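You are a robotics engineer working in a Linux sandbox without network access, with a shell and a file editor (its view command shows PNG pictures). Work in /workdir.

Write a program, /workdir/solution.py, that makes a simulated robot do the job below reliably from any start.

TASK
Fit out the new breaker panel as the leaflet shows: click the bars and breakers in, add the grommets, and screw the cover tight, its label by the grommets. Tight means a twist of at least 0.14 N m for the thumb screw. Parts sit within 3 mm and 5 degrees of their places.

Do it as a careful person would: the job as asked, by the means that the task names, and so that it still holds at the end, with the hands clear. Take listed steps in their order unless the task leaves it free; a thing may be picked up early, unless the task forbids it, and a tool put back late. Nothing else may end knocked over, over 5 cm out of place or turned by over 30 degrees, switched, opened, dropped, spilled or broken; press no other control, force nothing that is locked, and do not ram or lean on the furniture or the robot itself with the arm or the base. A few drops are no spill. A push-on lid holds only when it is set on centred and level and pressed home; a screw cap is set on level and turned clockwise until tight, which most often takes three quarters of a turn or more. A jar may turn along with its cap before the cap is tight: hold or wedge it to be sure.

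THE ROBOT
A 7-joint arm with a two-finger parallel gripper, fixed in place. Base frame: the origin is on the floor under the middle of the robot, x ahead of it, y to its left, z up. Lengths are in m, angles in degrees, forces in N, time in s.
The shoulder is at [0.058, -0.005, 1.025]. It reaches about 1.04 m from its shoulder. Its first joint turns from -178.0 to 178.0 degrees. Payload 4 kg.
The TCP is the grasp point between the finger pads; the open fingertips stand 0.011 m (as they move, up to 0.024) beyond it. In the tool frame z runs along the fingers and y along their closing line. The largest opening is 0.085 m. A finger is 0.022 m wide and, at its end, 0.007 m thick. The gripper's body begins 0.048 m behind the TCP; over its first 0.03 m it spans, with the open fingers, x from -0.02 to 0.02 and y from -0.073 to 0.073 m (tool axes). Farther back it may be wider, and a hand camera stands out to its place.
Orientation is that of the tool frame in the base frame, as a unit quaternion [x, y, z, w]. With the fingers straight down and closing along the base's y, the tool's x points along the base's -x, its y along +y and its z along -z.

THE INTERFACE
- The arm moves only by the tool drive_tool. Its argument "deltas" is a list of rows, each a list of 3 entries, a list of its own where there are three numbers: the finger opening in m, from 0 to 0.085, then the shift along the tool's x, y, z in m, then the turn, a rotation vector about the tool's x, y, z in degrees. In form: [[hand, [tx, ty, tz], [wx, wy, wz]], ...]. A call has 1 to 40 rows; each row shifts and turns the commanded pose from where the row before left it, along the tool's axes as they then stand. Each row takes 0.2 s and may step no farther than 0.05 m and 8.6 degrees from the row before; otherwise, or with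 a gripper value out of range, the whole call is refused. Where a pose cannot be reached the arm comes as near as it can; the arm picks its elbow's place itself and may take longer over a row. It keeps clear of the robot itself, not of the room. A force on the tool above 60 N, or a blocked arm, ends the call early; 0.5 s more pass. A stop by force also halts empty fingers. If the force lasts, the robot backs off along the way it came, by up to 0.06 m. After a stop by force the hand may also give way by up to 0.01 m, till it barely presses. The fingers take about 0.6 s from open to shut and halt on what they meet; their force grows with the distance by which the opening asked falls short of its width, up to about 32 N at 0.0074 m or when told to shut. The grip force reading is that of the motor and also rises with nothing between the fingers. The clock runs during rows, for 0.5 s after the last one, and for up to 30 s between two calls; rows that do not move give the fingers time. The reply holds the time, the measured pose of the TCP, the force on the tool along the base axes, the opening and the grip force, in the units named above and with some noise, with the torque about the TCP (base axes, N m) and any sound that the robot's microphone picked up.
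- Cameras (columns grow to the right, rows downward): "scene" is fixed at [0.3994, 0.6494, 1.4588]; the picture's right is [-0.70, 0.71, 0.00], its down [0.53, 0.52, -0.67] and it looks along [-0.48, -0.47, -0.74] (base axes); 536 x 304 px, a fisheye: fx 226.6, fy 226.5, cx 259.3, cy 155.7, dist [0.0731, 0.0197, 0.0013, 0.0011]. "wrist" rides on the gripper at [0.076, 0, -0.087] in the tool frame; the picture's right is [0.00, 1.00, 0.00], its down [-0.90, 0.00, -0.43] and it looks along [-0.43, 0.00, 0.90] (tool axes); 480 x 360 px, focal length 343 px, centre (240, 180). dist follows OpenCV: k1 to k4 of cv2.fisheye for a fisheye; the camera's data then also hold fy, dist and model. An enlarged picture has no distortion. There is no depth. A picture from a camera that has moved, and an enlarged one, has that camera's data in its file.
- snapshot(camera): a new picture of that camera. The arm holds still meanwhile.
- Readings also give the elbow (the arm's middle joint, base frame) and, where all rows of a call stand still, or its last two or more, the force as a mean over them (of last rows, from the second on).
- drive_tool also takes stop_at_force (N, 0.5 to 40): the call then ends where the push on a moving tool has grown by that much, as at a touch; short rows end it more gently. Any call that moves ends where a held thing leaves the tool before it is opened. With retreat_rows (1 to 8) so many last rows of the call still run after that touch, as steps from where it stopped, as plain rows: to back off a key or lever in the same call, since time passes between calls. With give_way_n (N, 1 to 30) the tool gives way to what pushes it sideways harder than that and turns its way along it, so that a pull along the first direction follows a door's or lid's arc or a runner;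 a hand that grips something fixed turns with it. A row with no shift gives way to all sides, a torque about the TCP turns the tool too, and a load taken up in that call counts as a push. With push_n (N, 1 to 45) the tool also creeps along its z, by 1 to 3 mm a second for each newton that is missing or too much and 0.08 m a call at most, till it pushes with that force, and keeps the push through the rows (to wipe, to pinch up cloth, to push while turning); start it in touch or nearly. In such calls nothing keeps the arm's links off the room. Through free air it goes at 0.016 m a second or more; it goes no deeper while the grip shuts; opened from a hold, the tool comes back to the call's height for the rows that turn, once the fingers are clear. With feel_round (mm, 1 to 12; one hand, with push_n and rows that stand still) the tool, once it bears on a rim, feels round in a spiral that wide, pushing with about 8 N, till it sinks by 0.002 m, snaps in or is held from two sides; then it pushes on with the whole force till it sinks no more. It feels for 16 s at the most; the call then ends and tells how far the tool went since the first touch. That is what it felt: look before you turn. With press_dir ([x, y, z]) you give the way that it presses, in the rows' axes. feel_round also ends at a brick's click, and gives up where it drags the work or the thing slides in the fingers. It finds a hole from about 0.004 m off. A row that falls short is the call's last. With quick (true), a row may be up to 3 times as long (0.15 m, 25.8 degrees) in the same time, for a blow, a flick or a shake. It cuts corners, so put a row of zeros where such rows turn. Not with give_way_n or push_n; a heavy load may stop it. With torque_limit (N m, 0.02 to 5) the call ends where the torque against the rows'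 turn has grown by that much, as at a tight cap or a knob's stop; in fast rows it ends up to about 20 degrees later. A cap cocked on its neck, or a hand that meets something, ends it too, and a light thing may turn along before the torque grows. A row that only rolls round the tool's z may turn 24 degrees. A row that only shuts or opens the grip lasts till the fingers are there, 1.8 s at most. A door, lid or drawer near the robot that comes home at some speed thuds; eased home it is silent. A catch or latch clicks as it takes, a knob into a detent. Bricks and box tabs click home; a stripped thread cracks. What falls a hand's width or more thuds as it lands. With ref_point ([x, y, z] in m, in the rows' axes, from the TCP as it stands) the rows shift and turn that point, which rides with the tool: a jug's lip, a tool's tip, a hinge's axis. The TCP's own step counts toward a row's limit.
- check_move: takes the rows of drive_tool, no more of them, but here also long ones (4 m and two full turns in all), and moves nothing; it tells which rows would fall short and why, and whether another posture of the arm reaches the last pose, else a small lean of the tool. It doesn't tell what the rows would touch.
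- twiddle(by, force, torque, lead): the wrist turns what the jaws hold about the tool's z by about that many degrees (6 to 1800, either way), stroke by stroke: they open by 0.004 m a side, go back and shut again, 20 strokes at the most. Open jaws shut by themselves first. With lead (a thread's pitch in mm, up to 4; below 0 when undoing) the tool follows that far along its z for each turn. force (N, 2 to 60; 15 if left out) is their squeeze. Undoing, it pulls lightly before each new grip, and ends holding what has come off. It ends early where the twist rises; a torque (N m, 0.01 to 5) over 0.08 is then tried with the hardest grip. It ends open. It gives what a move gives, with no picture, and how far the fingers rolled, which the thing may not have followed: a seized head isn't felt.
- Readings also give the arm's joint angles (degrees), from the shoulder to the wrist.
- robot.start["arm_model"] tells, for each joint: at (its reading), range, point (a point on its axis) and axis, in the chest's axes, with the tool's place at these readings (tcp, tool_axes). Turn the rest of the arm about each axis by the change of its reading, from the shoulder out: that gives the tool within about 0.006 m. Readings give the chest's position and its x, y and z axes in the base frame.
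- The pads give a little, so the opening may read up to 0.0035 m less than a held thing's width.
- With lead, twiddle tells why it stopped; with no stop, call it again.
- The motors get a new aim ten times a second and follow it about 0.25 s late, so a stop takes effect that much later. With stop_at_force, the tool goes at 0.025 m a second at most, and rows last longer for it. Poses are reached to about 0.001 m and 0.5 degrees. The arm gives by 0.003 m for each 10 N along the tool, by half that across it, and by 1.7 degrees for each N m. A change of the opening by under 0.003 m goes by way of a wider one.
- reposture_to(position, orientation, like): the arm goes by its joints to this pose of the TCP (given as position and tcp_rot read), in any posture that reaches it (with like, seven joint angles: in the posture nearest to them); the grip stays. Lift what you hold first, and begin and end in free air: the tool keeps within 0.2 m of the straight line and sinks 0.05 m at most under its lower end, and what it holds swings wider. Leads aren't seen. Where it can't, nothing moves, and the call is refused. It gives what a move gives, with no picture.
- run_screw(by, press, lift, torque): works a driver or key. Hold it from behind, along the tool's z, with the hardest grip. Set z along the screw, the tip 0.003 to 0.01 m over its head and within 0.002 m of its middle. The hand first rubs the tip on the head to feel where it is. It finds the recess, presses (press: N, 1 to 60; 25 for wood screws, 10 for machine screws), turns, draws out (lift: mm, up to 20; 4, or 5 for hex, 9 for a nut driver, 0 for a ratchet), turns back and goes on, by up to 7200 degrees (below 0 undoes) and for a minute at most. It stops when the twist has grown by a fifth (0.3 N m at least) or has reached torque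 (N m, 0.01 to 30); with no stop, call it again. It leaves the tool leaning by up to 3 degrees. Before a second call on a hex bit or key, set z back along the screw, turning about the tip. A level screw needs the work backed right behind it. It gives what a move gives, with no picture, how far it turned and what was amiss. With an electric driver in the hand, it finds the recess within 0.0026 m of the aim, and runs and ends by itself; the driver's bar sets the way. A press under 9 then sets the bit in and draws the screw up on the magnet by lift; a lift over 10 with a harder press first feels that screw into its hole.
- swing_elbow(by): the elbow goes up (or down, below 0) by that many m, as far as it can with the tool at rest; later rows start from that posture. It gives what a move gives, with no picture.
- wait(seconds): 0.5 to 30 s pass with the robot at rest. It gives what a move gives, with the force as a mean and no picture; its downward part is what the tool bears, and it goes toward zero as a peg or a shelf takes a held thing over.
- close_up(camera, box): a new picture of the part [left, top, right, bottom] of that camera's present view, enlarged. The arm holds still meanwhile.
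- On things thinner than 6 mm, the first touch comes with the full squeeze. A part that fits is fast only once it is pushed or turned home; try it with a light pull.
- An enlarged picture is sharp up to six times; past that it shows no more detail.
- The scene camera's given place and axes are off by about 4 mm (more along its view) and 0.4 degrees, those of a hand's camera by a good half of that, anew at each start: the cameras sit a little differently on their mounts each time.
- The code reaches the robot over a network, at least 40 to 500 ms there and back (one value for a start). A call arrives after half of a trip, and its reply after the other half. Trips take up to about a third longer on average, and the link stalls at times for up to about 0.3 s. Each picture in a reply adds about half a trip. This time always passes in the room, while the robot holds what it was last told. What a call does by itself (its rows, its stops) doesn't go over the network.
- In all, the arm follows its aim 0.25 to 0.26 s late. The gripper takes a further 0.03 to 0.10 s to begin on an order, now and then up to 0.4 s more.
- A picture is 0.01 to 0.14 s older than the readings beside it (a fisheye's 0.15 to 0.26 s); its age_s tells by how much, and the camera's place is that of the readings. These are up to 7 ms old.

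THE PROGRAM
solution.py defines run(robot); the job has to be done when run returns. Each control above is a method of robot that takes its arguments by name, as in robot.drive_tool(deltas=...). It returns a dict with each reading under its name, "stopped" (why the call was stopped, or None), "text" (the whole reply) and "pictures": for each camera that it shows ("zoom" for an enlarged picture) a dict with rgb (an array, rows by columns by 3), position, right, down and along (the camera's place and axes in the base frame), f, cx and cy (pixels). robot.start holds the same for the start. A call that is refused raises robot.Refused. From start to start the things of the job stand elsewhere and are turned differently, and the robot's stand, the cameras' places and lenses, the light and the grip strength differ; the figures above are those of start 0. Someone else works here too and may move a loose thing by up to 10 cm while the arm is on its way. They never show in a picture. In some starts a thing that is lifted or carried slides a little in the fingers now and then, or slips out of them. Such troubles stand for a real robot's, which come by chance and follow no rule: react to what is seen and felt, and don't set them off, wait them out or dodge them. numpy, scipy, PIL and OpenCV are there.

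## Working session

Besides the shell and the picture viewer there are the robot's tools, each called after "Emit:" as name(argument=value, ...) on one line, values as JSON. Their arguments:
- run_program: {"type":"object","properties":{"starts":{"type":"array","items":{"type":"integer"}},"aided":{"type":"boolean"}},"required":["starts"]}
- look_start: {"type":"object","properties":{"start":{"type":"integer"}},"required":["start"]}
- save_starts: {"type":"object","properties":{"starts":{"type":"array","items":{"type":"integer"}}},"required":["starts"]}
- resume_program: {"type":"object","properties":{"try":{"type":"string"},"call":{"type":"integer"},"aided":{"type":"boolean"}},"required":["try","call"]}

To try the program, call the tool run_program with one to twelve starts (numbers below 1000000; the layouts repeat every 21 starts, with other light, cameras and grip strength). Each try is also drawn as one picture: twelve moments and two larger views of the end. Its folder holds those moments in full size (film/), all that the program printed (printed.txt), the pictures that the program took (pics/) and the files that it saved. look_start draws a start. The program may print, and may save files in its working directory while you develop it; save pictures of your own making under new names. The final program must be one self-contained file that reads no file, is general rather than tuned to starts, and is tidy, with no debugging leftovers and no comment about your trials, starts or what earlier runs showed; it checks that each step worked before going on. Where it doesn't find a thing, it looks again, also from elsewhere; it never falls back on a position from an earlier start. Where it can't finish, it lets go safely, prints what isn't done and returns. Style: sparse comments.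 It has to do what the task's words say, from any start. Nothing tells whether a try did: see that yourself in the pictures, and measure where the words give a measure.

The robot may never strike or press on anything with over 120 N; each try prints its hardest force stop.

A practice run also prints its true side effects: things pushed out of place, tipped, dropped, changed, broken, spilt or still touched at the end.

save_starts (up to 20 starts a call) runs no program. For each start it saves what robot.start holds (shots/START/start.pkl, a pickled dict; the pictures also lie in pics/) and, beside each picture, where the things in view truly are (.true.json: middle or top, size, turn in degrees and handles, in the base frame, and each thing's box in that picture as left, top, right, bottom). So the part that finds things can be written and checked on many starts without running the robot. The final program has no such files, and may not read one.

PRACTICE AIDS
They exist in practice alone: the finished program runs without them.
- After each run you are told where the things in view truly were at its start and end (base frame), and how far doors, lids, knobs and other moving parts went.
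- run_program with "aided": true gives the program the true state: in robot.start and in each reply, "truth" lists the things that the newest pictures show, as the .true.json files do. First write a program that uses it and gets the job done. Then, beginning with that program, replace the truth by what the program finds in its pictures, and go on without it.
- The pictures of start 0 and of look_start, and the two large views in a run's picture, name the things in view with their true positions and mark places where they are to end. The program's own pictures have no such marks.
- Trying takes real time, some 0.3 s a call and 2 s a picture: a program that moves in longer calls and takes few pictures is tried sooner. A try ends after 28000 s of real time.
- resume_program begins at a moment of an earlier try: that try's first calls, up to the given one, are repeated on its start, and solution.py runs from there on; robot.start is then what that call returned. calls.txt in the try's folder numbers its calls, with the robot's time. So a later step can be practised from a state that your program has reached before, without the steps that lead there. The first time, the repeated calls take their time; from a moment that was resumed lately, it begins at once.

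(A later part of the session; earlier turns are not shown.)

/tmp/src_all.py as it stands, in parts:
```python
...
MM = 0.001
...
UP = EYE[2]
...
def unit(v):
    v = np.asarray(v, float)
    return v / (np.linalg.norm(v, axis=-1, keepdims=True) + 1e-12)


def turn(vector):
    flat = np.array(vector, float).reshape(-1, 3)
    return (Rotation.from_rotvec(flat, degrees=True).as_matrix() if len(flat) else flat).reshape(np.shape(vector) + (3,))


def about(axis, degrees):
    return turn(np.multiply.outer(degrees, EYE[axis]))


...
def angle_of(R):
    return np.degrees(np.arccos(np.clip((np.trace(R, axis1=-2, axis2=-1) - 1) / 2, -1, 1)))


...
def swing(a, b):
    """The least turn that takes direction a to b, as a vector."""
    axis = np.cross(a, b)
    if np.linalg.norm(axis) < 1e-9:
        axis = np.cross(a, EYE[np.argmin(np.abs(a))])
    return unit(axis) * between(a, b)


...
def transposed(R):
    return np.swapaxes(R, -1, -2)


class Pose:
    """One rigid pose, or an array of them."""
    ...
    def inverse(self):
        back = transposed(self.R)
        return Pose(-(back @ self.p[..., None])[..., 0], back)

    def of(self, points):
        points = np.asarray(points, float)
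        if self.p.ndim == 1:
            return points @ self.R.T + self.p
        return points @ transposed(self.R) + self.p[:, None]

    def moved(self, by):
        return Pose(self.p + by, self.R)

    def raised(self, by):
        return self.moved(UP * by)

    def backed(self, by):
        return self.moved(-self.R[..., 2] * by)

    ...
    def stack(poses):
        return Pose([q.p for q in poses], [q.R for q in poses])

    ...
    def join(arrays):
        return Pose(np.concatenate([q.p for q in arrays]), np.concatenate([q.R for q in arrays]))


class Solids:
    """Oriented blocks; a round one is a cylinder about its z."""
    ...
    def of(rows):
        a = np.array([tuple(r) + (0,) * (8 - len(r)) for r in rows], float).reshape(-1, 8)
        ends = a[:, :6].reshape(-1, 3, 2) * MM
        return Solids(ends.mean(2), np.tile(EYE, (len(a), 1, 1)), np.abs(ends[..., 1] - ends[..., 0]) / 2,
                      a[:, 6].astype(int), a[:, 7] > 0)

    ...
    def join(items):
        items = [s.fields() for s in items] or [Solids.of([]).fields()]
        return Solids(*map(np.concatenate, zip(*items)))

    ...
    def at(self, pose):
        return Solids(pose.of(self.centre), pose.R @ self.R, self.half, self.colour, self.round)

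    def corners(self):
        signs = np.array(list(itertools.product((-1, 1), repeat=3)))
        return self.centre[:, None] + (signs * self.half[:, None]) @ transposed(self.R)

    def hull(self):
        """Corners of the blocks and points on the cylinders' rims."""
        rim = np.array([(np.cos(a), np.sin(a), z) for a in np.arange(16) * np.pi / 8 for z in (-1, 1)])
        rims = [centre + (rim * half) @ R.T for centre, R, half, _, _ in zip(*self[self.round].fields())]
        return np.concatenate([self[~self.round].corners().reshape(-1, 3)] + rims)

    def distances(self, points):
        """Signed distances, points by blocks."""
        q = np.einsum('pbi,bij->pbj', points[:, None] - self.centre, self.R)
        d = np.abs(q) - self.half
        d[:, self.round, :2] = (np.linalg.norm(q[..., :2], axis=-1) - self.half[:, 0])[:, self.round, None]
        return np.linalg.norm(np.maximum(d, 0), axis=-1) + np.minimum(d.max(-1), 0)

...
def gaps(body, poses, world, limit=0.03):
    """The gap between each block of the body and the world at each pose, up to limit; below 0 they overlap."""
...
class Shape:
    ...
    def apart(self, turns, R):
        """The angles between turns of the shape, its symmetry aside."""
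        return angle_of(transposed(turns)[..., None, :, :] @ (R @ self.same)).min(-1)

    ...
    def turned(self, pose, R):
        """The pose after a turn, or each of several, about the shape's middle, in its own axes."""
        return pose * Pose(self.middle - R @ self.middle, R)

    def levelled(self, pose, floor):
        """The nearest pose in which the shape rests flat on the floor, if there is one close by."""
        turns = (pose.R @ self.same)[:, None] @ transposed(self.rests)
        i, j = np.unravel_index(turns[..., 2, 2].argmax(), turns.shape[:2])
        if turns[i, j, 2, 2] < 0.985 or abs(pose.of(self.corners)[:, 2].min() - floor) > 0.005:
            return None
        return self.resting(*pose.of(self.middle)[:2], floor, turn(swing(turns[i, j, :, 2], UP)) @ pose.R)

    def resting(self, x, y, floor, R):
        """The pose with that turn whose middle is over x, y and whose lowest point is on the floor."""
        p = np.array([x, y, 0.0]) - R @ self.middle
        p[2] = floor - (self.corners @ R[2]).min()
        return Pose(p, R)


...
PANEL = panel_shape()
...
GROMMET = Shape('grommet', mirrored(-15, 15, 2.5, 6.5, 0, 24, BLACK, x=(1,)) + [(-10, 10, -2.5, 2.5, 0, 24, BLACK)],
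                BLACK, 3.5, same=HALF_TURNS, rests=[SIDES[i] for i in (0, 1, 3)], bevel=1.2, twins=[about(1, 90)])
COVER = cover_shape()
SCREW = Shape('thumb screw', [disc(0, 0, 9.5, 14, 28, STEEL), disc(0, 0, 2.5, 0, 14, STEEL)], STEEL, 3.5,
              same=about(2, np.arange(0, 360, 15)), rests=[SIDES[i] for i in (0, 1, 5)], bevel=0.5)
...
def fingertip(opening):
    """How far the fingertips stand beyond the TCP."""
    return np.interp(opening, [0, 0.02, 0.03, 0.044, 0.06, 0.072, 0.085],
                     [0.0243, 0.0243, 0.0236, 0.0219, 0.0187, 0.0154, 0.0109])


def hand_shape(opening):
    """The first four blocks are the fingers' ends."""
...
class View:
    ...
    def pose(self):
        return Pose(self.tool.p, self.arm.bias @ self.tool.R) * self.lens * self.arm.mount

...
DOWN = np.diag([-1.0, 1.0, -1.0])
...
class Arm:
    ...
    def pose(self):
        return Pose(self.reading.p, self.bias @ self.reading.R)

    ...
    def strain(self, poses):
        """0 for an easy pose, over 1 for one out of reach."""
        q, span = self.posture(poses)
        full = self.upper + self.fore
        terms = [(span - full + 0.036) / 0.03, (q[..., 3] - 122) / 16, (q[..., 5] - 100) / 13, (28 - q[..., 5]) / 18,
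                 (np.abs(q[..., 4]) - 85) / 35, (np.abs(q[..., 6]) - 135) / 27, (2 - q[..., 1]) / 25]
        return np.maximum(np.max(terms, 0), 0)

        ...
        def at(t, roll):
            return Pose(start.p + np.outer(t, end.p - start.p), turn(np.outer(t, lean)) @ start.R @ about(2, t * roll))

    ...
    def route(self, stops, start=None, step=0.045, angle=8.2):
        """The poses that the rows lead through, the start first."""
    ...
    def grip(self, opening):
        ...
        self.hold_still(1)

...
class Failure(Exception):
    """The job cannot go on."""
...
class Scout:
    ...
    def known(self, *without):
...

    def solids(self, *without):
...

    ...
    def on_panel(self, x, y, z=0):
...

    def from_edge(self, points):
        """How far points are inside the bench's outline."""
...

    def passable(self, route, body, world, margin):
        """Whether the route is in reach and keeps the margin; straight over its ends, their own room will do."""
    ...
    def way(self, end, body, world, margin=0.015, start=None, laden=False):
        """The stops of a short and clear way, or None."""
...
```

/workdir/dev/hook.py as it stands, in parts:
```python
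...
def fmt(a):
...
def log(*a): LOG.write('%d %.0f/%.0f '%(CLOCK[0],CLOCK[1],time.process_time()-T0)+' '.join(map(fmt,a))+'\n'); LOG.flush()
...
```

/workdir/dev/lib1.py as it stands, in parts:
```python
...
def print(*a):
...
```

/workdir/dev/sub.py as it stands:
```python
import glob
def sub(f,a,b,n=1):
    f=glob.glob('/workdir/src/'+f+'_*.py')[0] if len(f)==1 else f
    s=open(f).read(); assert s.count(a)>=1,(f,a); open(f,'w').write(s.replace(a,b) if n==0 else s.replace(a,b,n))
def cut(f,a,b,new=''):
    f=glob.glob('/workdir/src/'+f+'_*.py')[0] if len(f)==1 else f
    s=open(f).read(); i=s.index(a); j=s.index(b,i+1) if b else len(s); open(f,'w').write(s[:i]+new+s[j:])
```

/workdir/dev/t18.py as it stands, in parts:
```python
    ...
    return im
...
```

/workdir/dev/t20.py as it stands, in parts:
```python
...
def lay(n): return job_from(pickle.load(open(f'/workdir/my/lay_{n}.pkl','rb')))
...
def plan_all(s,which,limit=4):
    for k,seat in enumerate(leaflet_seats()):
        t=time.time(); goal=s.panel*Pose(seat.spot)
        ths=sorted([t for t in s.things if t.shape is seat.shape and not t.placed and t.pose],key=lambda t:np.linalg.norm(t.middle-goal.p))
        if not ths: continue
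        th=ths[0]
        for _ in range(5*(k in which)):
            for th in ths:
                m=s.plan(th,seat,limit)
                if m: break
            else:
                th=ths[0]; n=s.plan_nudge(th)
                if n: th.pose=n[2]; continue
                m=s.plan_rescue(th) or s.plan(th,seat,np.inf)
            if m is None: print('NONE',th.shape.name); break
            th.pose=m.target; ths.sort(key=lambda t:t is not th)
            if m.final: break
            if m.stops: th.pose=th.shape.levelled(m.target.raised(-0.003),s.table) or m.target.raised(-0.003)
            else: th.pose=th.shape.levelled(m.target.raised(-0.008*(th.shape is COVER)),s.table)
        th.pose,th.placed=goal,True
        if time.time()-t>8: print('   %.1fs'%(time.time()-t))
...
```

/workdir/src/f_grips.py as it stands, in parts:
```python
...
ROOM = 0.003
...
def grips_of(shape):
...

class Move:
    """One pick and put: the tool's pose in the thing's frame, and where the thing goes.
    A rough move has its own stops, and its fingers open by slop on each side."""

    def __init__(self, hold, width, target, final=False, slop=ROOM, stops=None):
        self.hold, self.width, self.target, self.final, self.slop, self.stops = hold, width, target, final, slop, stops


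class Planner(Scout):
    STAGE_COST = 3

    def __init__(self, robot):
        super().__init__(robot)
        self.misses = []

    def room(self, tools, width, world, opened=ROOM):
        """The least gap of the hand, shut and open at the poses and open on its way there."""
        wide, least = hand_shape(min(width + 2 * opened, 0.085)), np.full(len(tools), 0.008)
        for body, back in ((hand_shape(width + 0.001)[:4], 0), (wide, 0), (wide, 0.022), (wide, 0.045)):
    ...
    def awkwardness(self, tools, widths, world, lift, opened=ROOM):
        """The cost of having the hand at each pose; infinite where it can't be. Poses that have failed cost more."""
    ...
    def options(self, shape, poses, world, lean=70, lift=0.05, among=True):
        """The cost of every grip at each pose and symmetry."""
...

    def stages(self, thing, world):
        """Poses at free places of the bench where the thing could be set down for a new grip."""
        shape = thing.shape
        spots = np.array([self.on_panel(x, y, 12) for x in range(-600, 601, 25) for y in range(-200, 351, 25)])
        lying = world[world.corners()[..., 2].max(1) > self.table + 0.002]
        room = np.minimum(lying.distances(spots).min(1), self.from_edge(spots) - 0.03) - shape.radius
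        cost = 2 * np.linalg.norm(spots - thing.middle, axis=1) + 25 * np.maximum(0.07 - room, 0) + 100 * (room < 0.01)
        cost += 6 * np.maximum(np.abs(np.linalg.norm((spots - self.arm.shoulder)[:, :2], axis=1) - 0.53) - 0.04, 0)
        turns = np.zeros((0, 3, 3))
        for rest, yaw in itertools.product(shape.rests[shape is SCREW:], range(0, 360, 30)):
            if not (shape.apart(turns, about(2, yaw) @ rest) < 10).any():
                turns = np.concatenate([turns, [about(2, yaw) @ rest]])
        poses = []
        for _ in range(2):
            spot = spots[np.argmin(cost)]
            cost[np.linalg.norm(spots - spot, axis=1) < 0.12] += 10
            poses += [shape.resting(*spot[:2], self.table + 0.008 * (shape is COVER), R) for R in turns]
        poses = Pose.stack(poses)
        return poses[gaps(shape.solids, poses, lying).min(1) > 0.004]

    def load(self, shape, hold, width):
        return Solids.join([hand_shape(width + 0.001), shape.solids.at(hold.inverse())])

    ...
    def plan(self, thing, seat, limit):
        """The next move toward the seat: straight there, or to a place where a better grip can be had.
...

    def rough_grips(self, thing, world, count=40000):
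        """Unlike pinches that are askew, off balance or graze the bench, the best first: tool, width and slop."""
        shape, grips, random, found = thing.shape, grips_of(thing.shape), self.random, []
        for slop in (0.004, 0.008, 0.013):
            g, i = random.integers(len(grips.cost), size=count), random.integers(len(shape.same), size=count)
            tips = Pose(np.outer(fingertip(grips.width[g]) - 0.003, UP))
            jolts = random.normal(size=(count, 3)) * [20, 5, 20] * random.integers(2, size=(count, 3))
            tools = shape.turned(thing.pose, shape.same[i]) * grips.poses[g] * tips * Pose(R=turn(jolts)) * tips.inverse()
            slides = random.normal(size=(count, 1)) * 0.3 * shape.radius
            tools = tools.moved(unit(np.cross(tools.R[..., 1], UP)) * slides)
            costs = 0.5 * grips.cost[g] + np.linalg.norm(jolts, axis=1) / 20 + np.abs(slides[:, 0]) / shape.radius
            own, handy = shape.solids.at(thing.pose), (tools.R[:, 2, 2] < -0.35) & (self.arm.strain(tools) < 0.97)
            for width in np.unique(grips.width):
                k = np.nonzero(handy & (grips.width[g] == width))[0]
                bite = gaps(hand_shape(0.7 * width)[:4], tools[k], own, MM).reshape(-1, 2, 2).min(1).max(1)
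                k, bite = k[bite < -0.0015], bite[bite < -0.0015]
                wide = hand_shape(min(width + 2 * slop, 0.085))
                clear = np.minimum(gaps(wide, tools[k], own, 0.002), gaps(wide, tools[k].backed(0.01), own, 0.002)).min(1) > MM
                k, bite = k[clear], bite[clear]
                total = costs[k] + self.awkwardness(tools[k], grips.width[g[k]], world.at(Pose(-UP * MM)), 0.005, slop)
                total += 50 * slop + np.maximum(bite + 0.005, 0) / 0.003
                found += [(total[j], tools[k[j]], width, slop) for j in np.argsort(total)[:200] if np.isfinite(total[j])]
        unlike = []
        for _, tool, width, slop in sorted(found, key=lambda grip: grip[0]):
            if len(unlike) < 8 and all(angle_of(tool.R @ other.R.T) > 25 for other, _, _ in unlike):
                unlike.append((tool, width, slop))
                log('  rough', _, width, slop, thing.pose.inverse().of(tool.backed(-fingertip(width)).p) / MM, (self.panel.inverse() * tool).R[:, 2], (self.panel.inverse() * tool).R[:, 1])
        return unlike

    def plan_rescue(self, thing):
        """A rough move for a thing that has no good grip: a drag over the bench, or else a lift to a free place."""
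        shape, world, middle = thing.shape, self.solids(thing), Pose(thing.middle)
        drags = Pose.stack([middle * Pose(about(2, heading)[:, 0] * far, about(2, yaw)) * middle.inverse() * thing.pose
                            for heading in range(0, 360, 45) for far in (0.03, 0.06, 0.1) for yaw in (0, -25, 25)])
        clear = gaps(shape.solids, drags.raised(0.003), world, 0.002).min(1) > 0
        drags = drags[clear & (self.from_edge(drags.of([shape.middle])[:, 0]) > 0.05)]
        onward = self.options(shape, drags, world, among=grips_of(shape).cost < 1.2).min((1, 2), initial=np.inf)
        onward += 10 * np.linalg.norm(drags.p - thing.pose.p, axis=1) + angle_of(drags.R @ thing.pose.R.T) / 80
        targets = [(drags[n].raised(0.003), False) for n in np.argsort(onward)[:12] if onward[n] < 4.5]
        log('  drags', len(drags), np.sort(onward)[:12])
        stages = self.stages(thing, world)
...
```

```bash
cd /workdir/dev; cat > t38.py <<'E'
from t20 import *
s=lay(8)
for t in s.things:
    if t.pose and ('bar' in t.shape.name or 'breaker' in t.shape.name): t.pose=None
th=min([t for t in s.things if t.shape is GROMMET],key=lambda t:np.linalg.norm(t.middle-s.on_panel(72,-105)))
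world=s.solids(th); own=GROMMET.solids.at(th.pose)
for t in s.things:
    if t.pose and t.shape in (GROMMET,SCREW): print(t.shape.name,fmt(s.panel.inverse().of(t.middle)/MM))
for lean in (0,15,30,45):
  for roll in (0,180):
    R=s.panel.R@about(0,lean)@about(2,90+roll)@DOWN
    tool=Pose(s.on_panel(72,-109,13),R).backed(0.0236); T=Pose.stack([tool])
    print(lean,roll,fmt((s.panel.inverse()*tool).R[:,2]),fmt(s.arm.strain(T)),fmt(gaps(hand_shape(0.038),T,world,0.02)[0]/MM),fmt(gaps(hand_shape(0.038),T,own,0.02).min()/MM),fmt(gaps(hand_shape(0.021)[:4],T,own,0.02)[0]/MM), s.awkwardness(T,np.array([0.03]),world,0.005,0.004))
g=grips_of(GROMMET); print([(w,(g.width==w).sum()) for w in np.unique(g.width)])
E
OMP_NUM_THREADS=1 python3 t38.py
```

```text
grommet [13.6 -128.1 11.6]
grommet [61.8 -167.2 11.6]
grommet [72.1 -105.7 11.6]
thumb screw [165.2 -148.9 13.7]
thumb screw [-1.3 -224.7 13.7]
thumb screw [50.6 -238.1 14.3]
thumb screw [209.8 -143.6 13.9]
0 0 [0.000 0.000 -1.000] [0.407] [3.0 3.0 3.0 3.0 -1.0 -1.0 -2.0 -2.0 18.6 20.0 20.0 20.0 20.0 20.0] 2.75 [-5.6 -5.7 -5.2 -5.2] [inf]
0 180 [0.000 0.000 -1.000] [0.000] [3.0 3.0 3.0 3.0 -1.0 -1.0 -2.0 -2.0 18.6 20.0 20.0 20.0 20.0 20.0] 2.75 [-5.7 -5.6 -5.2 -5.2] [inf]
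15 0 [0.000 0.259 -0.966] [0.000] [3.6 3.6 5.2 5.2 9.3 9.3 7.9 7.9 20.0 20.0 20.0 20.0 20.0 20.0] 2.75 [-5.6 -5.7 -4.4 -5.0] [0.28]
15 180 [0.000 0.259 -0.966] [0.000] [3.6 3.6 5.2 5.2 9.3 9.3 7.9 7.9 20.0 20.0 20.0 20.0 20.0 20.0] 2.75 [-5.7 -5.6 -5.0 -4.4] [0.28]
30 0 [-0.000 0.500 -0.866] [0.322] [5.0 5.0 8.0 8.0 14.8 20.0 20.0 20.0 20.0 20.0 20.0 20.0 20.0 20.0] 2.75 [-5.6 -5.7 -3.3 -4.1] [0.44]
30 180 [-0.000 0.500 -0.866] [0.322] [5.0 5.0 8.0 8.0 20.0 14.8 20.0 20.0 20.0 20.0 20.0 20.0 20.0 20.0] 2.75 [-5.7 -5.6 -4.1 -3.3] [0.44]
45 0 [-0.000 0.707 -0.707] [0.741] [5.9 5.9 10.2 10.2 7.0 18.8 11.3 11.3 20.0 20.0 -4.0 20.0 20.0 20.0] 2.75 [-5.6 -5.7 -3.3 -2.5] [inf]
45 180 [-0.000 0.707 -0.707] [0.853] [5.9 5.9 10.2 10.2 18.8 7.0 11.3 11.3 20.0 18.1 20.0 20.0 20.0 20.0] 2.75 [-5.7 -5.6 -2.5 -3.3] [1.76]
[(np.float64(0.013000000000000001), np.int64(1432)), (np.float64(0.024), np.int64(352)), (np.float64(0.03), np.int64(388))]
```

```bash
cd /workdir/dev; python3 - <<'E'
from sub import *
cut('f',"class Move:","class Planner",'''class Move:
    """One pick and put: the tool's pose in the thing's frame, and where the thing goes.
    The fingers come down with slop on each side. With a push they stay shut and shove the thing by that much."""

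    def __init__(self, hold, width, target, final=False, slop=ROOM, push=None):
        self.hold, self.width, self.target, self.final, self.slop, self.push = hold, width, target, final, slop, push


''')
cut('f',"    def rough_grips(self, thing, world, count=40000):",None,'''    def rough_grips(self, thing, world, count=40000):
        """Unlike pinches that come at the thing askew, the best first: tool, width and slop."""
        shape, grips, random, found = thing.shape, grips_of(thing.shape), self.random, []
        own = shape.solids.at(thing.pose)
        for slop in (0.004, 0.008, 0.013):
            g, i = random.integers(len(grips.cost), size=count), random.integers(len(shape.same), size=count)
            tips = Pose(np.outer(fingertip(grips.width[g]) - 0.003, UP))
            jolts = random.normal(size=(count, 3)) * [20, 5, 20] * random.integers(2, size=(count, 3))
            jolted = Pose(random.normal(size=(count, 3)) * [0.004, 0, 0], turn(jolts))
            tools = shape.turned(thing.pose, shape.same[i]) * grips.poses[g] * tips * jolted * tips.inverse()
            handy = (tools.R[:, 2, 2] < -0.35) & (self.arm.strain(tools) < 0.97)
            for width in np.unique(grips.width):
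                k, wide = np.nonzero(handy & (grips.width[g] == width))[0], hand_shape(min(width + 2 * slop, 0.085))
                k = k[np.minimum(gaps(wide, tools[k], own, 0.002), gaps(wide, tools[k].backed(0.01), own, 0.002)).min(1) > MM]
                bite = -gaps(hand_shape(0.7 * width)[:4], tools[k], own, MM).reshape(-1, 2, 2).min(1).max(1)
                k, bite = k[bite > 0.0015], bite[bite > 0.0015]
                costs = self.awkwardness(tools[k], grips.width[g[k]], world, 0.05, slop) + grips.cost[g[k]] + 50 * slop
                costs += np.linalg.norm(jolts[k], axis=1) / 20 + np.maximum(0.005 - bite, 0) / 0.003
                found += [(costs[j], tools[k[j]], width, slop) for j in np.argsort(costs)[:200] if np.isfinite(costs[j])]
        unlike = []
        for _, tool, width, slop in sorted(found, key=lambda grip: grip[0]):
            if len(unlike) < 6 and all(angle_of(tool.R @ other.R.T) > 25 for other, _, _ in unlike):
                unlike.append((tool, width, slop))
        return unlike

    def plan_snatch(self, thing):
        """A move by a rough grip that takes a small thing out of a corner to a free place."""
        shape, world = thing.shape, self.solids(thing)
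        spots = self.free_spots(thing, world)
        for (tool, width, slop), spot in itertools.product(self.rough_grips(thing, world), spots):
            pan = turn(swing(*[(p - self.arm.shoulder) * [1, 1, 0] for p in (thing.middle, spot)]))
            hold, target = thing.pose.inverse() * tool, shape.resting(*spot[:2], self.table + 0.01, pan @ thing.pose.R)
            if self.way(target.raised(0.012) * hold, self.load(shape, hold, width), world, 0.008, tool, laden=True):
                log('snatch', shape.name, self.panel.inverse().of(spot) / MM, width, slop, (self.panel.inverse() * tool).R[:, 2], (self.panel.inverse() * tool).R[:, 1])
                return Move(hold, width, target, slop=slop)
        return None

    def touches(self, thing, world, count=80000):
        """Unlike ways to set the shut fingers beside the thing: cost, tool, and the point and normal of the side."""
        shape, random, hand, own = thing.shape, self.random, hand_shape(0), thing.shape.solids.at(thing.pose)
        sides = shape.skin[np.abs(shape.skin[:, 3:6] @ thing.pose.R[2]) < 0.4]
        sides = sides[random.integers(len(sides), size=count)]
        points, normals = thing.pose.of(sides[:, :3]), unit(sides[:, 3:6] @ thing.pose.R.T * [1, 1, 0])
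        R = turn(random.normal(size=(count, 3)) * [25, 25, 0]) @ about(2, 45 * random.integers(8, size=count)) @ self.panel.R @ DOWN
        tips = hand[:2].hull() @ transposed(R)
        heights = points[:, 2] - random.uniform(0, 0.01, count)
        tools = Pose(np.c_[(points + 0.022 * normals - tips.mean(1))[:, :2], heights - tips[..., 2].min(1)], R)
        k = np.nonzero((heights > self.table + 0.002) & (self.arm.strain(tools) < 0.97))[0]
        tools.p[k] -= normals[k] * (gaps(hand[:4], tools[k], own).min(1, keepdims=True) - 0.0025)
        k = k[gaps(hand[:6], tools[k], world, 0.002).min(1) > MM]
        k = k[np.minimum(gaps(hand, tools[k], own, 0.003), gaps(hand, tools[k].backed(0.012), own, 0.003)).min(1) > 0.002]
        bite = -gaps(hand[:4], tools[k].moved(-normals[k] * 0.012), own, MM).min(1)
        costs = self.awkwardness(tools[k], np.zeros(len(k)), world, 0.03, 0) + (np.maximum(0.006 - bite, 0) / 0.002) ** 2
        costs += (heights[k] - own.corners()[..., 2].min()) / 0.02
        chosen = []
        for i in np.argsort(costs)[:np.sum(costs < 8)]:
            near = np.linalg.norm(points[k[chosen]] - points[k[i]], axis=1) < 0.25 * shape.radius
            if not (near & (normals[k[chosen]] @ normals[k[i]] > 0.8)).any():
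                chosen.append(i)
        return zip(costs[chosen], tools[k[chosen]], points[k[chosen]], normals[k[chosen]])

    def plan_nudge(self, thing, limit):
        """A push that takes the thing to where it has a grip within the limit; with no limit, nearer to the arm will do."""
        shape, world, box = thing.shape, self.solids(thing), PANEL.solids.at(self.panel)
        others = Solids.join([other.shape.solids.at(other.pose) for other in self.known(thing)])
        inertia = 0.8 * np.sum((thing.pose.of(shape.skin[:, :3]) - thing.middle)[:, :2] ** 2, 1).mean()
        moves, costs, steps = [], [], np.linspace(0, 1, 7)
        for (cost, tool, point, normal), far in itertools.product(self.touches(thing, world), (0.02, 0.035, 0.055, 0.08)):
            lever, push = point - thing.middle, -normal * (far + 0.003)
            yaw = np.degrees(np.cross(lever, push)[2] / (inertia + lever[:2] @ lever[:2]))
            slide = Pose(point + np.outer(steps, push), about(2, steps * yaw)) * Pose(-point) * thing.pose
            jam, sweep = [max(-gaps(shape.solids, slide.raised(0.003), solids, MM).min(), 0) for solids in (box, others)]
            if abs(yaw) < 40 and jam < 0.5 * far and self.from_edge(slide[-1].of(shape.middle)) > 0.04 \\
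                    and self.passable(self.arm.route([tool.moved(push)], tool, 0.005), hand_shape(0), world, MM):
                moves.append(Move(thing.pose.inverse() * tool, 0, slide[-1], slop=0, push=push))
                costs.append(0.5 * cost + 8 * far + 40 * jam + 400 * sweep)
        if not moves:
            return None
        targets = Pose.stack([move.target for move in moves])
        onward = self.options(shape, targets, world, among=grips_of(shape).cost < 1.2).min((1, 2))
        after, before = [np.linalg.norm(p - self.arm.shoulder, axis=-1) for p in (targets.of([shape.middle])[:, 0], thing.middle)]
        onward = np.minimum(onward, np.where(after < before - 0.01, 10 + 50 * (after - before), np.inf))
        best = np.argmin(costs + np.where(onward < limit, onward, np.inf))
        log('nudge', shape.name, len(moves), np.sort(costs + onward)[:5], onward[best], 'from', self.panel.inverse().of((thing.pose * moves[best].hold).backed(-0.024).p) / MM, moves[best].push @ self.panel.R / MM, (self.panel.inverse() * thing.pose * moves[best].hold).R[:, 2], 'to', self.panel.inverse().of(targets[best].of(shape.middle)) / MM, (targets[best] * thing.pose.inverse()).yaw)
        return moves[best] if onward[best] < limit else None

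    def next_move(self, loose, seat):
        """One of the loose things and its next move: by a good grip, by a nudge toward one, or as best it can be had."""
        for limit in (self.GOOD_GRIP, np.inf):
            for thing in loose:
                move = self.plan(thing, seat, limit)
                if move:
                    return thing, move
            for thing in loose:
                snatch = limit > self.GOOD_GRIP and thing.shape is not COVER
                move = snatch and self.plan_snatch(thing) or self.plan_nudge(thing, limit)
                if move:
                    return thing, move
        raise Failure(f'there is no grip for the {seat.shape.name}')
''')
sub('f',"    STAGE_COST = 3\n","    STAGE_COST, GOOD_GRIP = 3, 4\n")
cut('f',"    def stages(self, thing, world):","    def load(",'''    def free_spots(self, thing, world):
        """Two handy places of the bench with room for the thing."""
        spots = np.array([self.on_panel(x, y, 12) for x in range(-600, 601, 25) for y in range(-200, 351, 25)])
        lying = world[world.corners()[..., 2].max(1) > self.table + 0.002]
        room = np.minimum(lying.distances(spots).min(1), self.from_edge(spots) - 0.03) - thing.shape.radius
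        cost = 2 * np.linalg.norm(spots - thing.middle, axis=1) + 25 * np.maximum(0.07 - room, 0) + 100 * (room < 0.01)
        cost += 6 * np.maximum(np.abs(np.linalg.norm((spots - self.arm.shoulder)[:, :2], axis=1) - 0.53) - 0.04, 0)
        best = spots[np.argmin(cost)]
        return best, spots[np.argmin(cost + 10 * (np.linalg.norm(spots - best, axis=1) < 0.12))]

    def stages(self, thing, world):
        """Poses in which the thing could be set down for a new grip."""
        shape, turns = thing.shape, np.zeros((0, 3, 3))
        for rest, yaw in itertools.product(shape.rests[shape is SCREW:], range(0, 360, 30)):
            if not (shape.apart(turns, about(2, yaw) @ rest) < 10).any():
                turns = np.concatenate([turns, [about(2, yaw) @ rest]])
        poses = Pose.stack([shape.resting(*spot[:2], self.table + 0.008 * (shape is COVER), R)
                            for spot in self.free_spots(thing, world) for R in turns])
        return poses[gaps(shape.solids, poses.raised(0.005), world).min(1) > 0.004]

''')
cut('/workdir/dev/t20.py',"            for th in ths:","            th.pose=m.target;","""            try: th,m=s.next_move(ths,seat)
            except Failure as e: print('NONE',e); break
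""")
sub('/workdir/dev/t20.py',"""            if m.stops: th.pose=th.shape.levelled(m.target.raised(-0.003),s.table) or m.target.raised(-0.003)
""","""            if m.push is not None: pass
            elif m.slop>ROOM: th.pose=m.target.raised(-0.01)
""")
E
(OMP_NUM_THREADS=1 python3 t20.py 7,12,13,9,10 [1]; OMP_NUM_THREADS=1 python3 t20.py 8,13,17 [12,13,14] | grep -v "final") > /tmp/a 2>&1 & OMP_NUM_THREADS=1 python3 t20.py 14,1,19,0 [15] > /tmp/b 2>&1; wait; cat /tmp/a /tmp/b | cut -c1-190
```

```text
LAYOUT 7
nudge ground bar 60 [0.417 0.537 0.539 0.613 0.689] 0.0911 from [-87.2 -110.7 7.8] [-4.0 -22.6 0.0] [-0.032 0.254 -0.967] to [-95.1 -156.6 6.6] -9.9e-09
move ground bar final cost 0.382 w 0.012 hold [0.0 0.0 28.8] [0.000 0.000 -1.000] lean 0.000115 0.000115
LAYOUT 12
nudge ground bar 35 [2.6 4.6 10.2 10.5 12.2] 0.991 from [-141.3 -108.4 13.4] [37.4 -44.3 0.0] [-0.272 0.310 -0.911] to [-42.1 -130.2 6.6] 33.5
  no way 3.36 0.012 [-14.7 0.0 30.9] [15.7 39.3 0.0 114.7 20.7 12.4 143.3] [21.1 44.1 0.0 87.5 19.9 43.9 100.0] 0.866 0
  no way 3.36 0.012 [-14.7 0.0 30.9] [15.7 39.3 0.0 114.7 20.7 12.4 -36.7] [21.1 44.1 0.0 87.5 19.9 43.9 -80.0] 0.866 0
  no way 4 0.012 [-14.7 0.0 30.9] [15.7 39.3 0.0 114.7 20.7 12.4 -36.7] [5.2 55.9 0.0 61.1 -12.0 73.1 134.3] 0.866 0
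  no way 4.08 0.012 [-14.7 0.0 30.9] [15.7 39.3 0.0 114.7 20.7 12.4 143.3] [5.2 55.9 0.0 61.1 -12.0 73.1 -45.7] 0.866 0
  no way 3.36 0.012 [-14.7 0.0 30.9] [15.7 39.3 0.0 114.7 20.7 12.4 -36.7] [21.1 44.1 0.0 87.5 19.9 43.9 -80.0] 0.866 0
  no way 3.36 0.012 [-14.7 0.0 30.9] [15.7 39.3 0.0 114.7 20.7 12.4 143.3] [21.1 44.1 0.0 87.5 19.9 43.9 100.0] 0.866 0
  no way 4 0.012 [-14.7 0.0 30.9] [15.7 39.3 0.0 114.7 20.7 12.4 -36.7] [5.2 55.9 0.0 61.1 -12.0 73.1 134.3] 0.866 0
  no way 4.08 0.012 [-14.7 0.0 30.9] [15.7 39.3 0.0 114.7 20.7 12.4 143.3] [5.2 55.9 0.0 61.1 -12.0 73.1 -45.7] 0.866 0
  no way 5.75 0.012 [-36.0 0.0 28.8] [13.6 42.3 0.0 103.4 -0.0 34.3 -14.9] [62.3 56.4 0.0 66.1 -0.0 57.5 -2.3] 0 0
  no way 5.78 0.012 [-36.0 0.0 28.8] [13.6 42.3 0.0 103.4 -0.0 34.3 -14.9] [63.9 57.2 0.0 64.4 -0.0 58.4 -33.9] 0 0
  no way 5.9 0.012 [-36.0 0.0 28.8] [13.6 42.3 0.0 103.4 -0.0 34.3 -14.9] [60.6 57.0 0.0 64.8 -0.0 58.2 29.4] 0 0
  no way 5.93 0.012 [-36.0 0.0 28.8] [13.6 42.3 0.0 103.4 -0.0 34.3 -14.9] [65.0 59.1 0.0 60.0 -0.0 60.9 -65.0] 0 0
nudge ground bar 30 [1.1 1.2 1.2 1.4 2.0] 0.0911 from [-101.2 -152.5 6.5] [26.2 -27.5 0.0] [0.130 -0.038 -0.991] to [-36.9 -140.7 6.6] 26.6
  no way 0.645 0.012 [0.0 0.0 28.8] [11.3 44.7 0.0 97.4 -0.0 38.0 13.9] [12.5 48.3 0.0 76.4 -0.0 55.4 -57.5] 0 0
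  no way 0.831 0.012 [0.0 0.0 28.8] [11.3 44.7 0.0 97.4 -0.0 38.0 13.9] [12.5 48.3 0.0 76.4 -0.0 55.4 122.5] 0 0
  no way 3.05 0.012 [-6.4 0.0 31.0] [8.4 39.4 0.0 114.3 -20.1 12.6 -144.1] [5.8 55.2 0.0 62.7 -12.2 72.1 -46.0] 0.854 0
  no way 3.78 0.012 [-6.4 0.0 31.0] [8.4 39.4 0.0 114.3 -20.1 12.6 -144.1] [20.3 44.5 0.0 86.7 19.7 44.1 101.0] 0.854 0
  no way 0.645 0.012 [0.0 0.0 28.8] [11.3 44.7 0.0 97.4 -0.0 38.0 13.9] [12.5 48.3 0.0 76.4 -0.0 55.4 -57.5] 0 0
  no way 0.831 0.012 [0.0 0.0 28.8] [11.3 44.7 0.0 97.4 -0.0 38.0 13.9] [12.5 48.3 0.0 76.4 -0.0 55.4 122.5] 0 0
  no way 3.05 0.012 [-6.4 0.0 31.0] [8.4 39.4 0.0 114.3 -20.1 12.6 -144.1] [5.8 55.2 0.0 62.7 -12.2 72.1 -46.0] 0.854 0
  no way 3.78 0.012 [-6.4 0.0 31.0] [8.4 39.4 0.0 114.3 -20.1 12.6 -144.1] [20.3 44.5 0.0 86.7 19.7 44.1 101.0] 0.854 0
  no way 3.96 0.012 [0.0 0.0 28.8] [11.3 44.7 0.0 97.4 -0.0 38.0 13.9] [62.1 61.3 0.0 54.7 -0.0 63.9 27.9] 0 0
  no way 3.97 0.012 [0.0 0.0 28.8] [11.3 44.7 0.0 97.4 -0.0 38.0 13.9] [62.1 61.3 0.0 54.7 -0.0 63.9 -2.1] 0 0
  no way 4.11 0.012 [0.0 0.0 28.8] [11.3 44.7 0.0 97.4 -0.0 38.0 13.9] [62.1 61.3 0.0 54.7 -0.0 63.9 57.9] 0 0
  no way 4.12 0.012 [0.0 0.0 28.8] [11.3 44.7 0.0 97.4 -0.0 38.0 13.9] [62.1 61.3 0.0 54.7 -0.0 63.9 -32.1] 0 0
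nudge ground bar 34 [1.1 1.1 1.1 1.2 1.2] 0.0911 from [-79.8 -189.1 5.1] [35.8 -12.8 0.0] [-0.020 -0.027 -0.999] to [-28.2 -148.9 6.6] 26.4
  no way 0.696 0.012 [0.0 0.0 28.8] [10.0 44.5 0.0 97.8 0.0 37.7 41.7] [12.5 48.3 0.0 76.4 -0.0 55.4 122.5] 0 0
  no way 0.718 0.012 [0.0 0.0 28.8] [10.0 44.5 0.0 97.8 0.0 37.7 -138.3] [12.5 48.3 0.0 76.4 -0.0 55.4 -57.5] 0.121 0
  no way 0.788 0.012 [0.0 0.0 28.8] [10.0 44.5 0.0 97.8 0.0 37.7 41.7] [12.5 48.3 0.0 76.4 -0.0 55.4 -57.5] 0 0
  no way 1.62 0.012 [0.0 0.0 28.8] [10.0 44.5 0.0 97.8 0.0 37.7 -138.3] [12.5 48.3 0.0 76.4 -0.0 55.4 122.5] 0.121 0
  no way 0.696 0.012 [0.0 0.0 28.8] [10.0 44.5 0.0 97.8 0.0 37.7 41.7] [12.5 48.3 0.0 76.4 -0.0 55.4 122.5] 0 0
  no way 0.718 0.012 [0.0 0.0 28.8] [10.0 44.5 0.0 97.8 0.0 37.7 -138.3] [12.5 48.3 0.0 76.4 -0.0 55.4 -57.5] 0.121 0
  no way 0.788 0.012 [0.0 0.0 28.8] [10.0 44.5 0.0 97.8 0.0 37.7 41.7] [12.5 48.3 0.0 76.4 -0.0 55.4 -57.5] 0 0
  no way 1.62 0.012 [0.0 0.0 28.8] [10.0 44.5 0.0 97.8 0.0 37.7 -138.3] [12.5 48.3 0.0 76.4 -0.0 55.4 122.5] 0.121 0
  no way 3.97 0.012 [0.0 0.0 28.8] [10.0 44.5 0.0 97.8 0.0 37.7 41.7] [62.1 61.3 0.0 54.7 -0.0 63.9 27.9] 0 0
  no way 3.98 0.012 [0.0 0.0 28.8] [10.0 44.5 0.0 97.8 0.0 37.7 41.7] [62.1 61.3 0.0 54.7 -0.0 63.9 57.9] 0 0
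  no way 4 0.012 [0.0 0.0 28.8] [10.0 44.5 0.0 97.8 0.0 37.7 -138.3] [62.1 61.3 0.0 54.7 -0.0 63.9 -122.1] 0.121 0
  no way 4.12 0.012 [0.0 0.0 28.8] [10.0 44.5 0.0 97.8 0.0 37.7 41.7] [62.1 61.3 0.0 54.7 -0.0 63.9 -2.1] 0 0
nudge ground bar 47 [1.1 1.1 1.2 1.2 1.3] 0.0911 from [-4.4 -170.4 5.3] [-34.9 15.1 0.0] [-0.001 0.024 -1.000] to [-59.5 -133.1 6.6] -14.8
  no way 0.695 0.012 [0.0 0.0 28.8] [14.1 44.2 0.0 98.6 -0.0 37.2 22.8] [12.5 48.3 0.0 76.4 -0.0 55.4 -57.5] 0 0
  no way 0.792 0.012 [0.0 0.0 28.8] [14.1 44.2 0.0 98.6 -0.0 37.2 22.8] [12.5 48.3 0.0 76.4 -0.0 55.4 122.5] 0 0
  no way 1.8 0.012 [0.0 0.0 28.8] [14.1 44.2 0.0 98.6 -0.0 37.2 -157.2] [12.5 48.3 0.0 76.4 -0.0 55.4 -57.5] 0.821 0
  no way 2.7 0.012 [0.0 0.0 28.8] [14.1 44.2 0.0 98.6 -0.0 37.2 -157.2] [12.5 48.3 0.0 76.4 -0.0 55.4 122.5] 0.821 0
  no way 0.695 0.012 [0.0 0.0 28.8] [14.1 44.2 0.0 98.6 -0.0 37.2 22.8] [12.5 48.3 0.0 76.4 -0.0 55.4 -57.5] 0 0
  no way 0.792 0.012 [0.0 0.0 28.8] [14.1 44.2 0.0 98.6 -0.0 37.2 22.8] [12.5 48.3 0.0 76.4 -0.0 55.4 122.5] 0 0
  no way 1.8 0.012 [0.0 0.0 28.8] [14.1 44.2 0.0 98.6 -0.0 37.2 -157.2] [12.5 48.3 0.0 76.4 -0.0 55.4 -57.5] 0.821 0
  no way 2.7 0.012 [0.0 0.0 28.8] [14.1 44.2 0.0 98.6 -0.0 37.2 -157.2] [12.5 48.3 0.0 76.4 -0.0 55.4 122.5] 0.821 0
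  no way 3.89 0.012 [0.0 0.0 28.8] [14.1 44.2 0.0 98.6 -0.0 37.2 22.8] [62.1 61.3 0.0 54.7 -0.0 63.9 27.9] 0 0
  no way 3.99 0.012 [0.0 0.0 28.8] [14.1 44.2 0.0 98.6 -0.0 37.2 22.8] [62.1 61.3 0.0 54.7 -0.0 63.9 -2.1] 0 0
  no way 4.04 0.012 [0.0 0.0 28.8] [14.1 44.2 0.0 98.6 -0.0 37.2 22.8] [62.1 61.3 0.0 54.7 -0.0 63.9 57.9] 0 0
  no way 4.14 0.012 [0.0 0.0 28.8] [14.1 44.2 0.0 98.6 -0.0 37.2 22.8] [62.1 61.3 0.0 54.7 -0.0 63.9 -32.1] 0 0
nudge ground bar 36 [1.1 1.1 1.1 1.2 1.3] 0.0911 from [-88.0 -156.4 5.4] [37.6 -5.4 0.0] [0.033 0.040 -0.999] to [-35.3 -136.9 6.6] 28.1
   108.9s
LAYOUT 13
nudge ground bar 33 [1.3 2.9 9.8 inf inf] 0.425 from [-19.7 -119.5 7.4] [-83.0 0.5 0.0] [-0.277 0.053 -0.959] to [-186.1 -118.5 6.6] -2.49e-09
move ground bar final cost 0.808 w 0.012 hold [0.0 0.0 28.8] [0.000 0.000 -1.000] lean 0.000115 0.000115
   11.8s
LAYOUT 9
nudge ground bar 32 [14.2 16.3 16.4 16.5 16.7] inf from [-36.7 -132.4 6.0] [-5.7 37.6 0.0] [0.024 0.064 -0.998] to [-82.2 -101.5 6.6] 29.1
nudge ground bar 28 [14.3 14.7 16.6 16.7 16.9] 9.2 from [2.5 -106.9 8.6] [-37.6 -5.7 0.0] [-0.182 0.489 -0.853] to [-119.9 -122.6 6.6] -1.05
nudge ground bar 22 [16.4 16.6 16.7 inf inf] inf from [-45.7 -133.8 5.6] [-14.0 18.2 0.0] [-0.036 0.045 -0.998] to [-131.1 -118.3 6.6] 13.3
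nudge ground bar 22 [16.5 16.6 16.8 inf inf] 8.65 from [-35.2 -113.7 7.8] [-82.3 -10.9 0.0] [-0.174 0.220 -0.960] to [-202.4 -130.7 6.6] -2.28
nudge ground bar 14 [8.2 9.2 9.7 10.8 16.7] 0.841 from [-238.8 -112.6 11.4] [-9.6 -20.9 0.0] [0.366 -0.026 -0.930] to [-214.1 -139.1 6.6] 15.7
  no way 2.94 0.012 [-20.0 0.0 32.8] [36.5 45.7 0.0 93.5 -0.0 40.8 119.6] [18.8 58.2 0.0 53.5 -0.0 68.3 116.4] 0 0
  no way 2.94 0.012 [-20.0 0.0 32.8] [36.5 45.7 0.0 93.5 -0.0 40.8 -60.4] [18.8 58.2 0.0 53.5 -0.0 68.3 -63.6] 0 0
  no way 3.82 0.012 [-20.0 0.0 32.8] [36.5 45.7 0.0 93.5 -0.0 40.8 -60.4] [15.7 61.3 0.0 46.5 -0.0 72.2 119.4] 0 0
  no way 3.82 0.012 [-20.0 0.0 32.8] [36.5 45.7 0.0 93.5 -0.0 40.8 119.6] [15.7 61.3 0.0 46.5 -0.0 72.2 -60.6] 0 0
  no way 2.94 0.012 [-20.0 0.0 32.8] [36.5 45.7 0.0 93.5 -0.0 40.8 119.6] [18.8 58.2 0.0 53.5 -0.0 68.3 116.4] 0 0
  no way 2.94 0.012 [-20.0 0.0 32.8] [36.5 45.7 0.0 93.5 -0.0 40.8 -60.4] [18.8 58.2 0.0 53.5 -0.0 68.3 -63.6] 0 0
  no way 3.82 0.012 [-20.0 0.0 32.8] [36.5 45.7 0.0 93.5 -0.0 40.8 -60.4] [15.7 61.3 0.0 46.5 -0.0 72.2 119.4] 0 0
  no way 3.82 0.012 [-20.0 0.0 32.8] [36.5 45.7 0.0 93.5 -0.0 40.8 119.6] [15.7 61.3 0.0 46.5 -0.0 72.2 -60.6] 0 0
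nudge ground bar 16 [8.4 9.0 9.1 16.5 16.8] 0.96 from [-133.0 -110.1 9.1] [-21.5 -8.2 0.0] [-0.345 0.266 -0.900] to [-235.8 -146.6 6.6] -0.633
  no way 1.5 0.012 [0.0 0.0 28.8] [36.9 46.1 0.0 93.8 -0.0 40.2 118.6] [17.2 59.9 0.0 50.4 -0.0 69.6 117.9] 0 0
  no way 1.5 0.012 [0.0 0.0 28.8] [36.9 46.1 0.0 93.8 -0.0 40.2 -61.4] [17.2 59.9 0.0 50.4 -0.0 69.6 -62.1] 0 0
  no way 2.4 0.012 [0.0 0.0 28.8] [36.9 46.1 0.0 93.8 -0.0 40.2 -61.4] [17.2 59.9 0.0 50.4 -0.0 69.6 117.9] 0 0
  no way 2.4 0.012 [0.0 0.0 28.8] [36.9 46.1 0.0 93.8 -0.0 40.2 118.6] [17.2 59.9 0.0 50.4 -0.0 69.6 -62.1] 0 0
  no way 1.5 0.012 [0.0 0.0 28.8] [36.9 46.1 0.0 93.8 -0.0 40.2 118.6] [17.2 59.9 0.0 50.4 -0.0 69.6 117.9] 0 0
  no way 1.5 0.012 [0.0 0.0 28.8] [36.9 46.1 0.0 93.8 -0.0 40.2 -61.4] [17.2 59.9 0.0 50.4 -0.0 69.6 -62.1] 0 0
  no way 2.4 0.012 [0.0 0.0 28.8] [36.9 46.1 0.0 93.8 -0.0 40.2 -61.4] [17.2 59.9 0.0 50.4 -0.0 69.6 117.9] 0 0
  no way 2.4 0.012 [0.0 0.0 28.8] [36.9 46.1 0.0 93.8 -0.0 40.2 118.6] [17.2 59.9 0.0 50.4 -0.0 69.6 -62.1] 0 0
nudge ground bar 11 [7.7 7.7 8.3 8.7 8.7] 0.416 from [-239.3 -124.7 7.8] [8.0 -21.6 0.0] [0.277 -0.294 -0.915] to [-228.2 -168.1 6.6] -3.7
   58.4s
LAYOUT 10
nudge ground bar 67 [1.2 1.4 1.4 1.5 1.6] 0.423 from [-57.4 -108.1 11.0] [-0.7 -38.0 0.0] [-0.095 0.282 -0.955] to [-101.6 -142.9 6.6] -28.6
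move ground bar final cost 1.56 w 0.012 hold [6.4 0.0 31.0] [-0.259 0.000 -0.966] lean 15 15
LAYOUT 8
nudge grommet 11 [inf inf inf inf inf] inf from [77.9 -127.6 6.0] [-6.0 22.2 0.0] [-0.036 0.045 -0.998] to [66.1 -83.5 11.6] 2.56e-13
snatch grommet [-250.0 -100.0 12.0] 0.03 0.004 [-0.117 0.433 -0.894] [0.965 0.261 0.000]
   8.5s
LAYOUT 13
nudge grommet 20 [0.6 1.0 1.0 1.0 1.0] 0.112 from [184.4 -60.2 7.9] [-3.9 -22.7 0.0] [-0.082 0.230 -0.970] to [169.7 -105.3 11.6] -34.3
LAYOUT 17
move grommet [-75.0 -175.0 -0.4] cost 3.72 w 0.03 hold [0.0 0.0 32.6] [0.000 0.000 -1.000] lean 0.000115 0.000115
move grommet [-75.0 -175.0 -0.4] cost 4.13 w 0.03 hold [0.0 -5.2 31.6] [0.000 0.259 -0.966] lean 15 15
nudge grommet 21 [1.9 8.3 9.0 9.5 9.5] 1.44 from [200.8 -7.4 9.4] [-13.4 -35.5 0.0] [0.104 0.258 -0.960] to [185.9 -78.0 11.6] 28
LAYOUT 14
nudge cover 8 [3.3 3.3 3.4 9.6 9.9] 2.37 from [304.1 10.8 14.7] [-6.0 -57.7 0.0] [0.593 0.406 -0.695] to [331.2 -43.4 25.4] 10.4
move cover [-400.0 -25.0 7.6] cost 7.87 w 0.008 hold [-33.5 52.0 29.6] [0.793 0.000 -0.609] lean 52.1 52.5
move cover final cost 1.04 w 0.008 hold [-7.4 52.0 32.0] [0.383 0.000 -0.924] lean 22.5 22.5
LAYOUT 1
nudge cover 37 [3.7 9.2 9.7 9.7 9.9] 2.56 from [307.0 18.8 14.5] [-45.2 -69.6 0.0] [0.468 0.452 -0.759] to [340.9 -64.8 24.4] 22.6
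move cover [-400.0 50.0 7.6] cost 7.83 w 0.008 hold [-28.1 52.0 30.2] [0.866 0.000 -0.500] lean 57.8 60
move cover final cost 0.658 w 0.008 hold [-2.2 52.0 31.1] [0.131 0.000 -0.991] lean 7.5 7.5
LAYOUT 19
nudge cover 52 [1.7 3.8 4.2 4.3 4.6] 1.28 from [365.7 -157.5 18.3] [-57.5 7.7 0.0] [0.509 0.238 -0.827] to [340.5 -86.2 30.8] -15.2
move cover [-400.0 -25.0 7.6] cost 6.69 w 0.008 hold [24.6 52.0 28.2] [-0.866 0.000 -0.500] lean 59.9 60
move cover final cost 0.844 w 0.008 hold [-4.8 52.0 31.8] [0.259 0.000 -0.966] lean 15 15
LAYOUT 0
move cover [-400.0 -25.0 7.6] cost 10.5 w 0.045 hold [137.5 -3.5 17.7] [0.000 0.707 -0.707] lean 44.9 45
move cover final cost 0.897 w 0.008 hold [-7.4 52.0 32.0] [0.383 0.000 -0.924] lean 22.5 22.5
```

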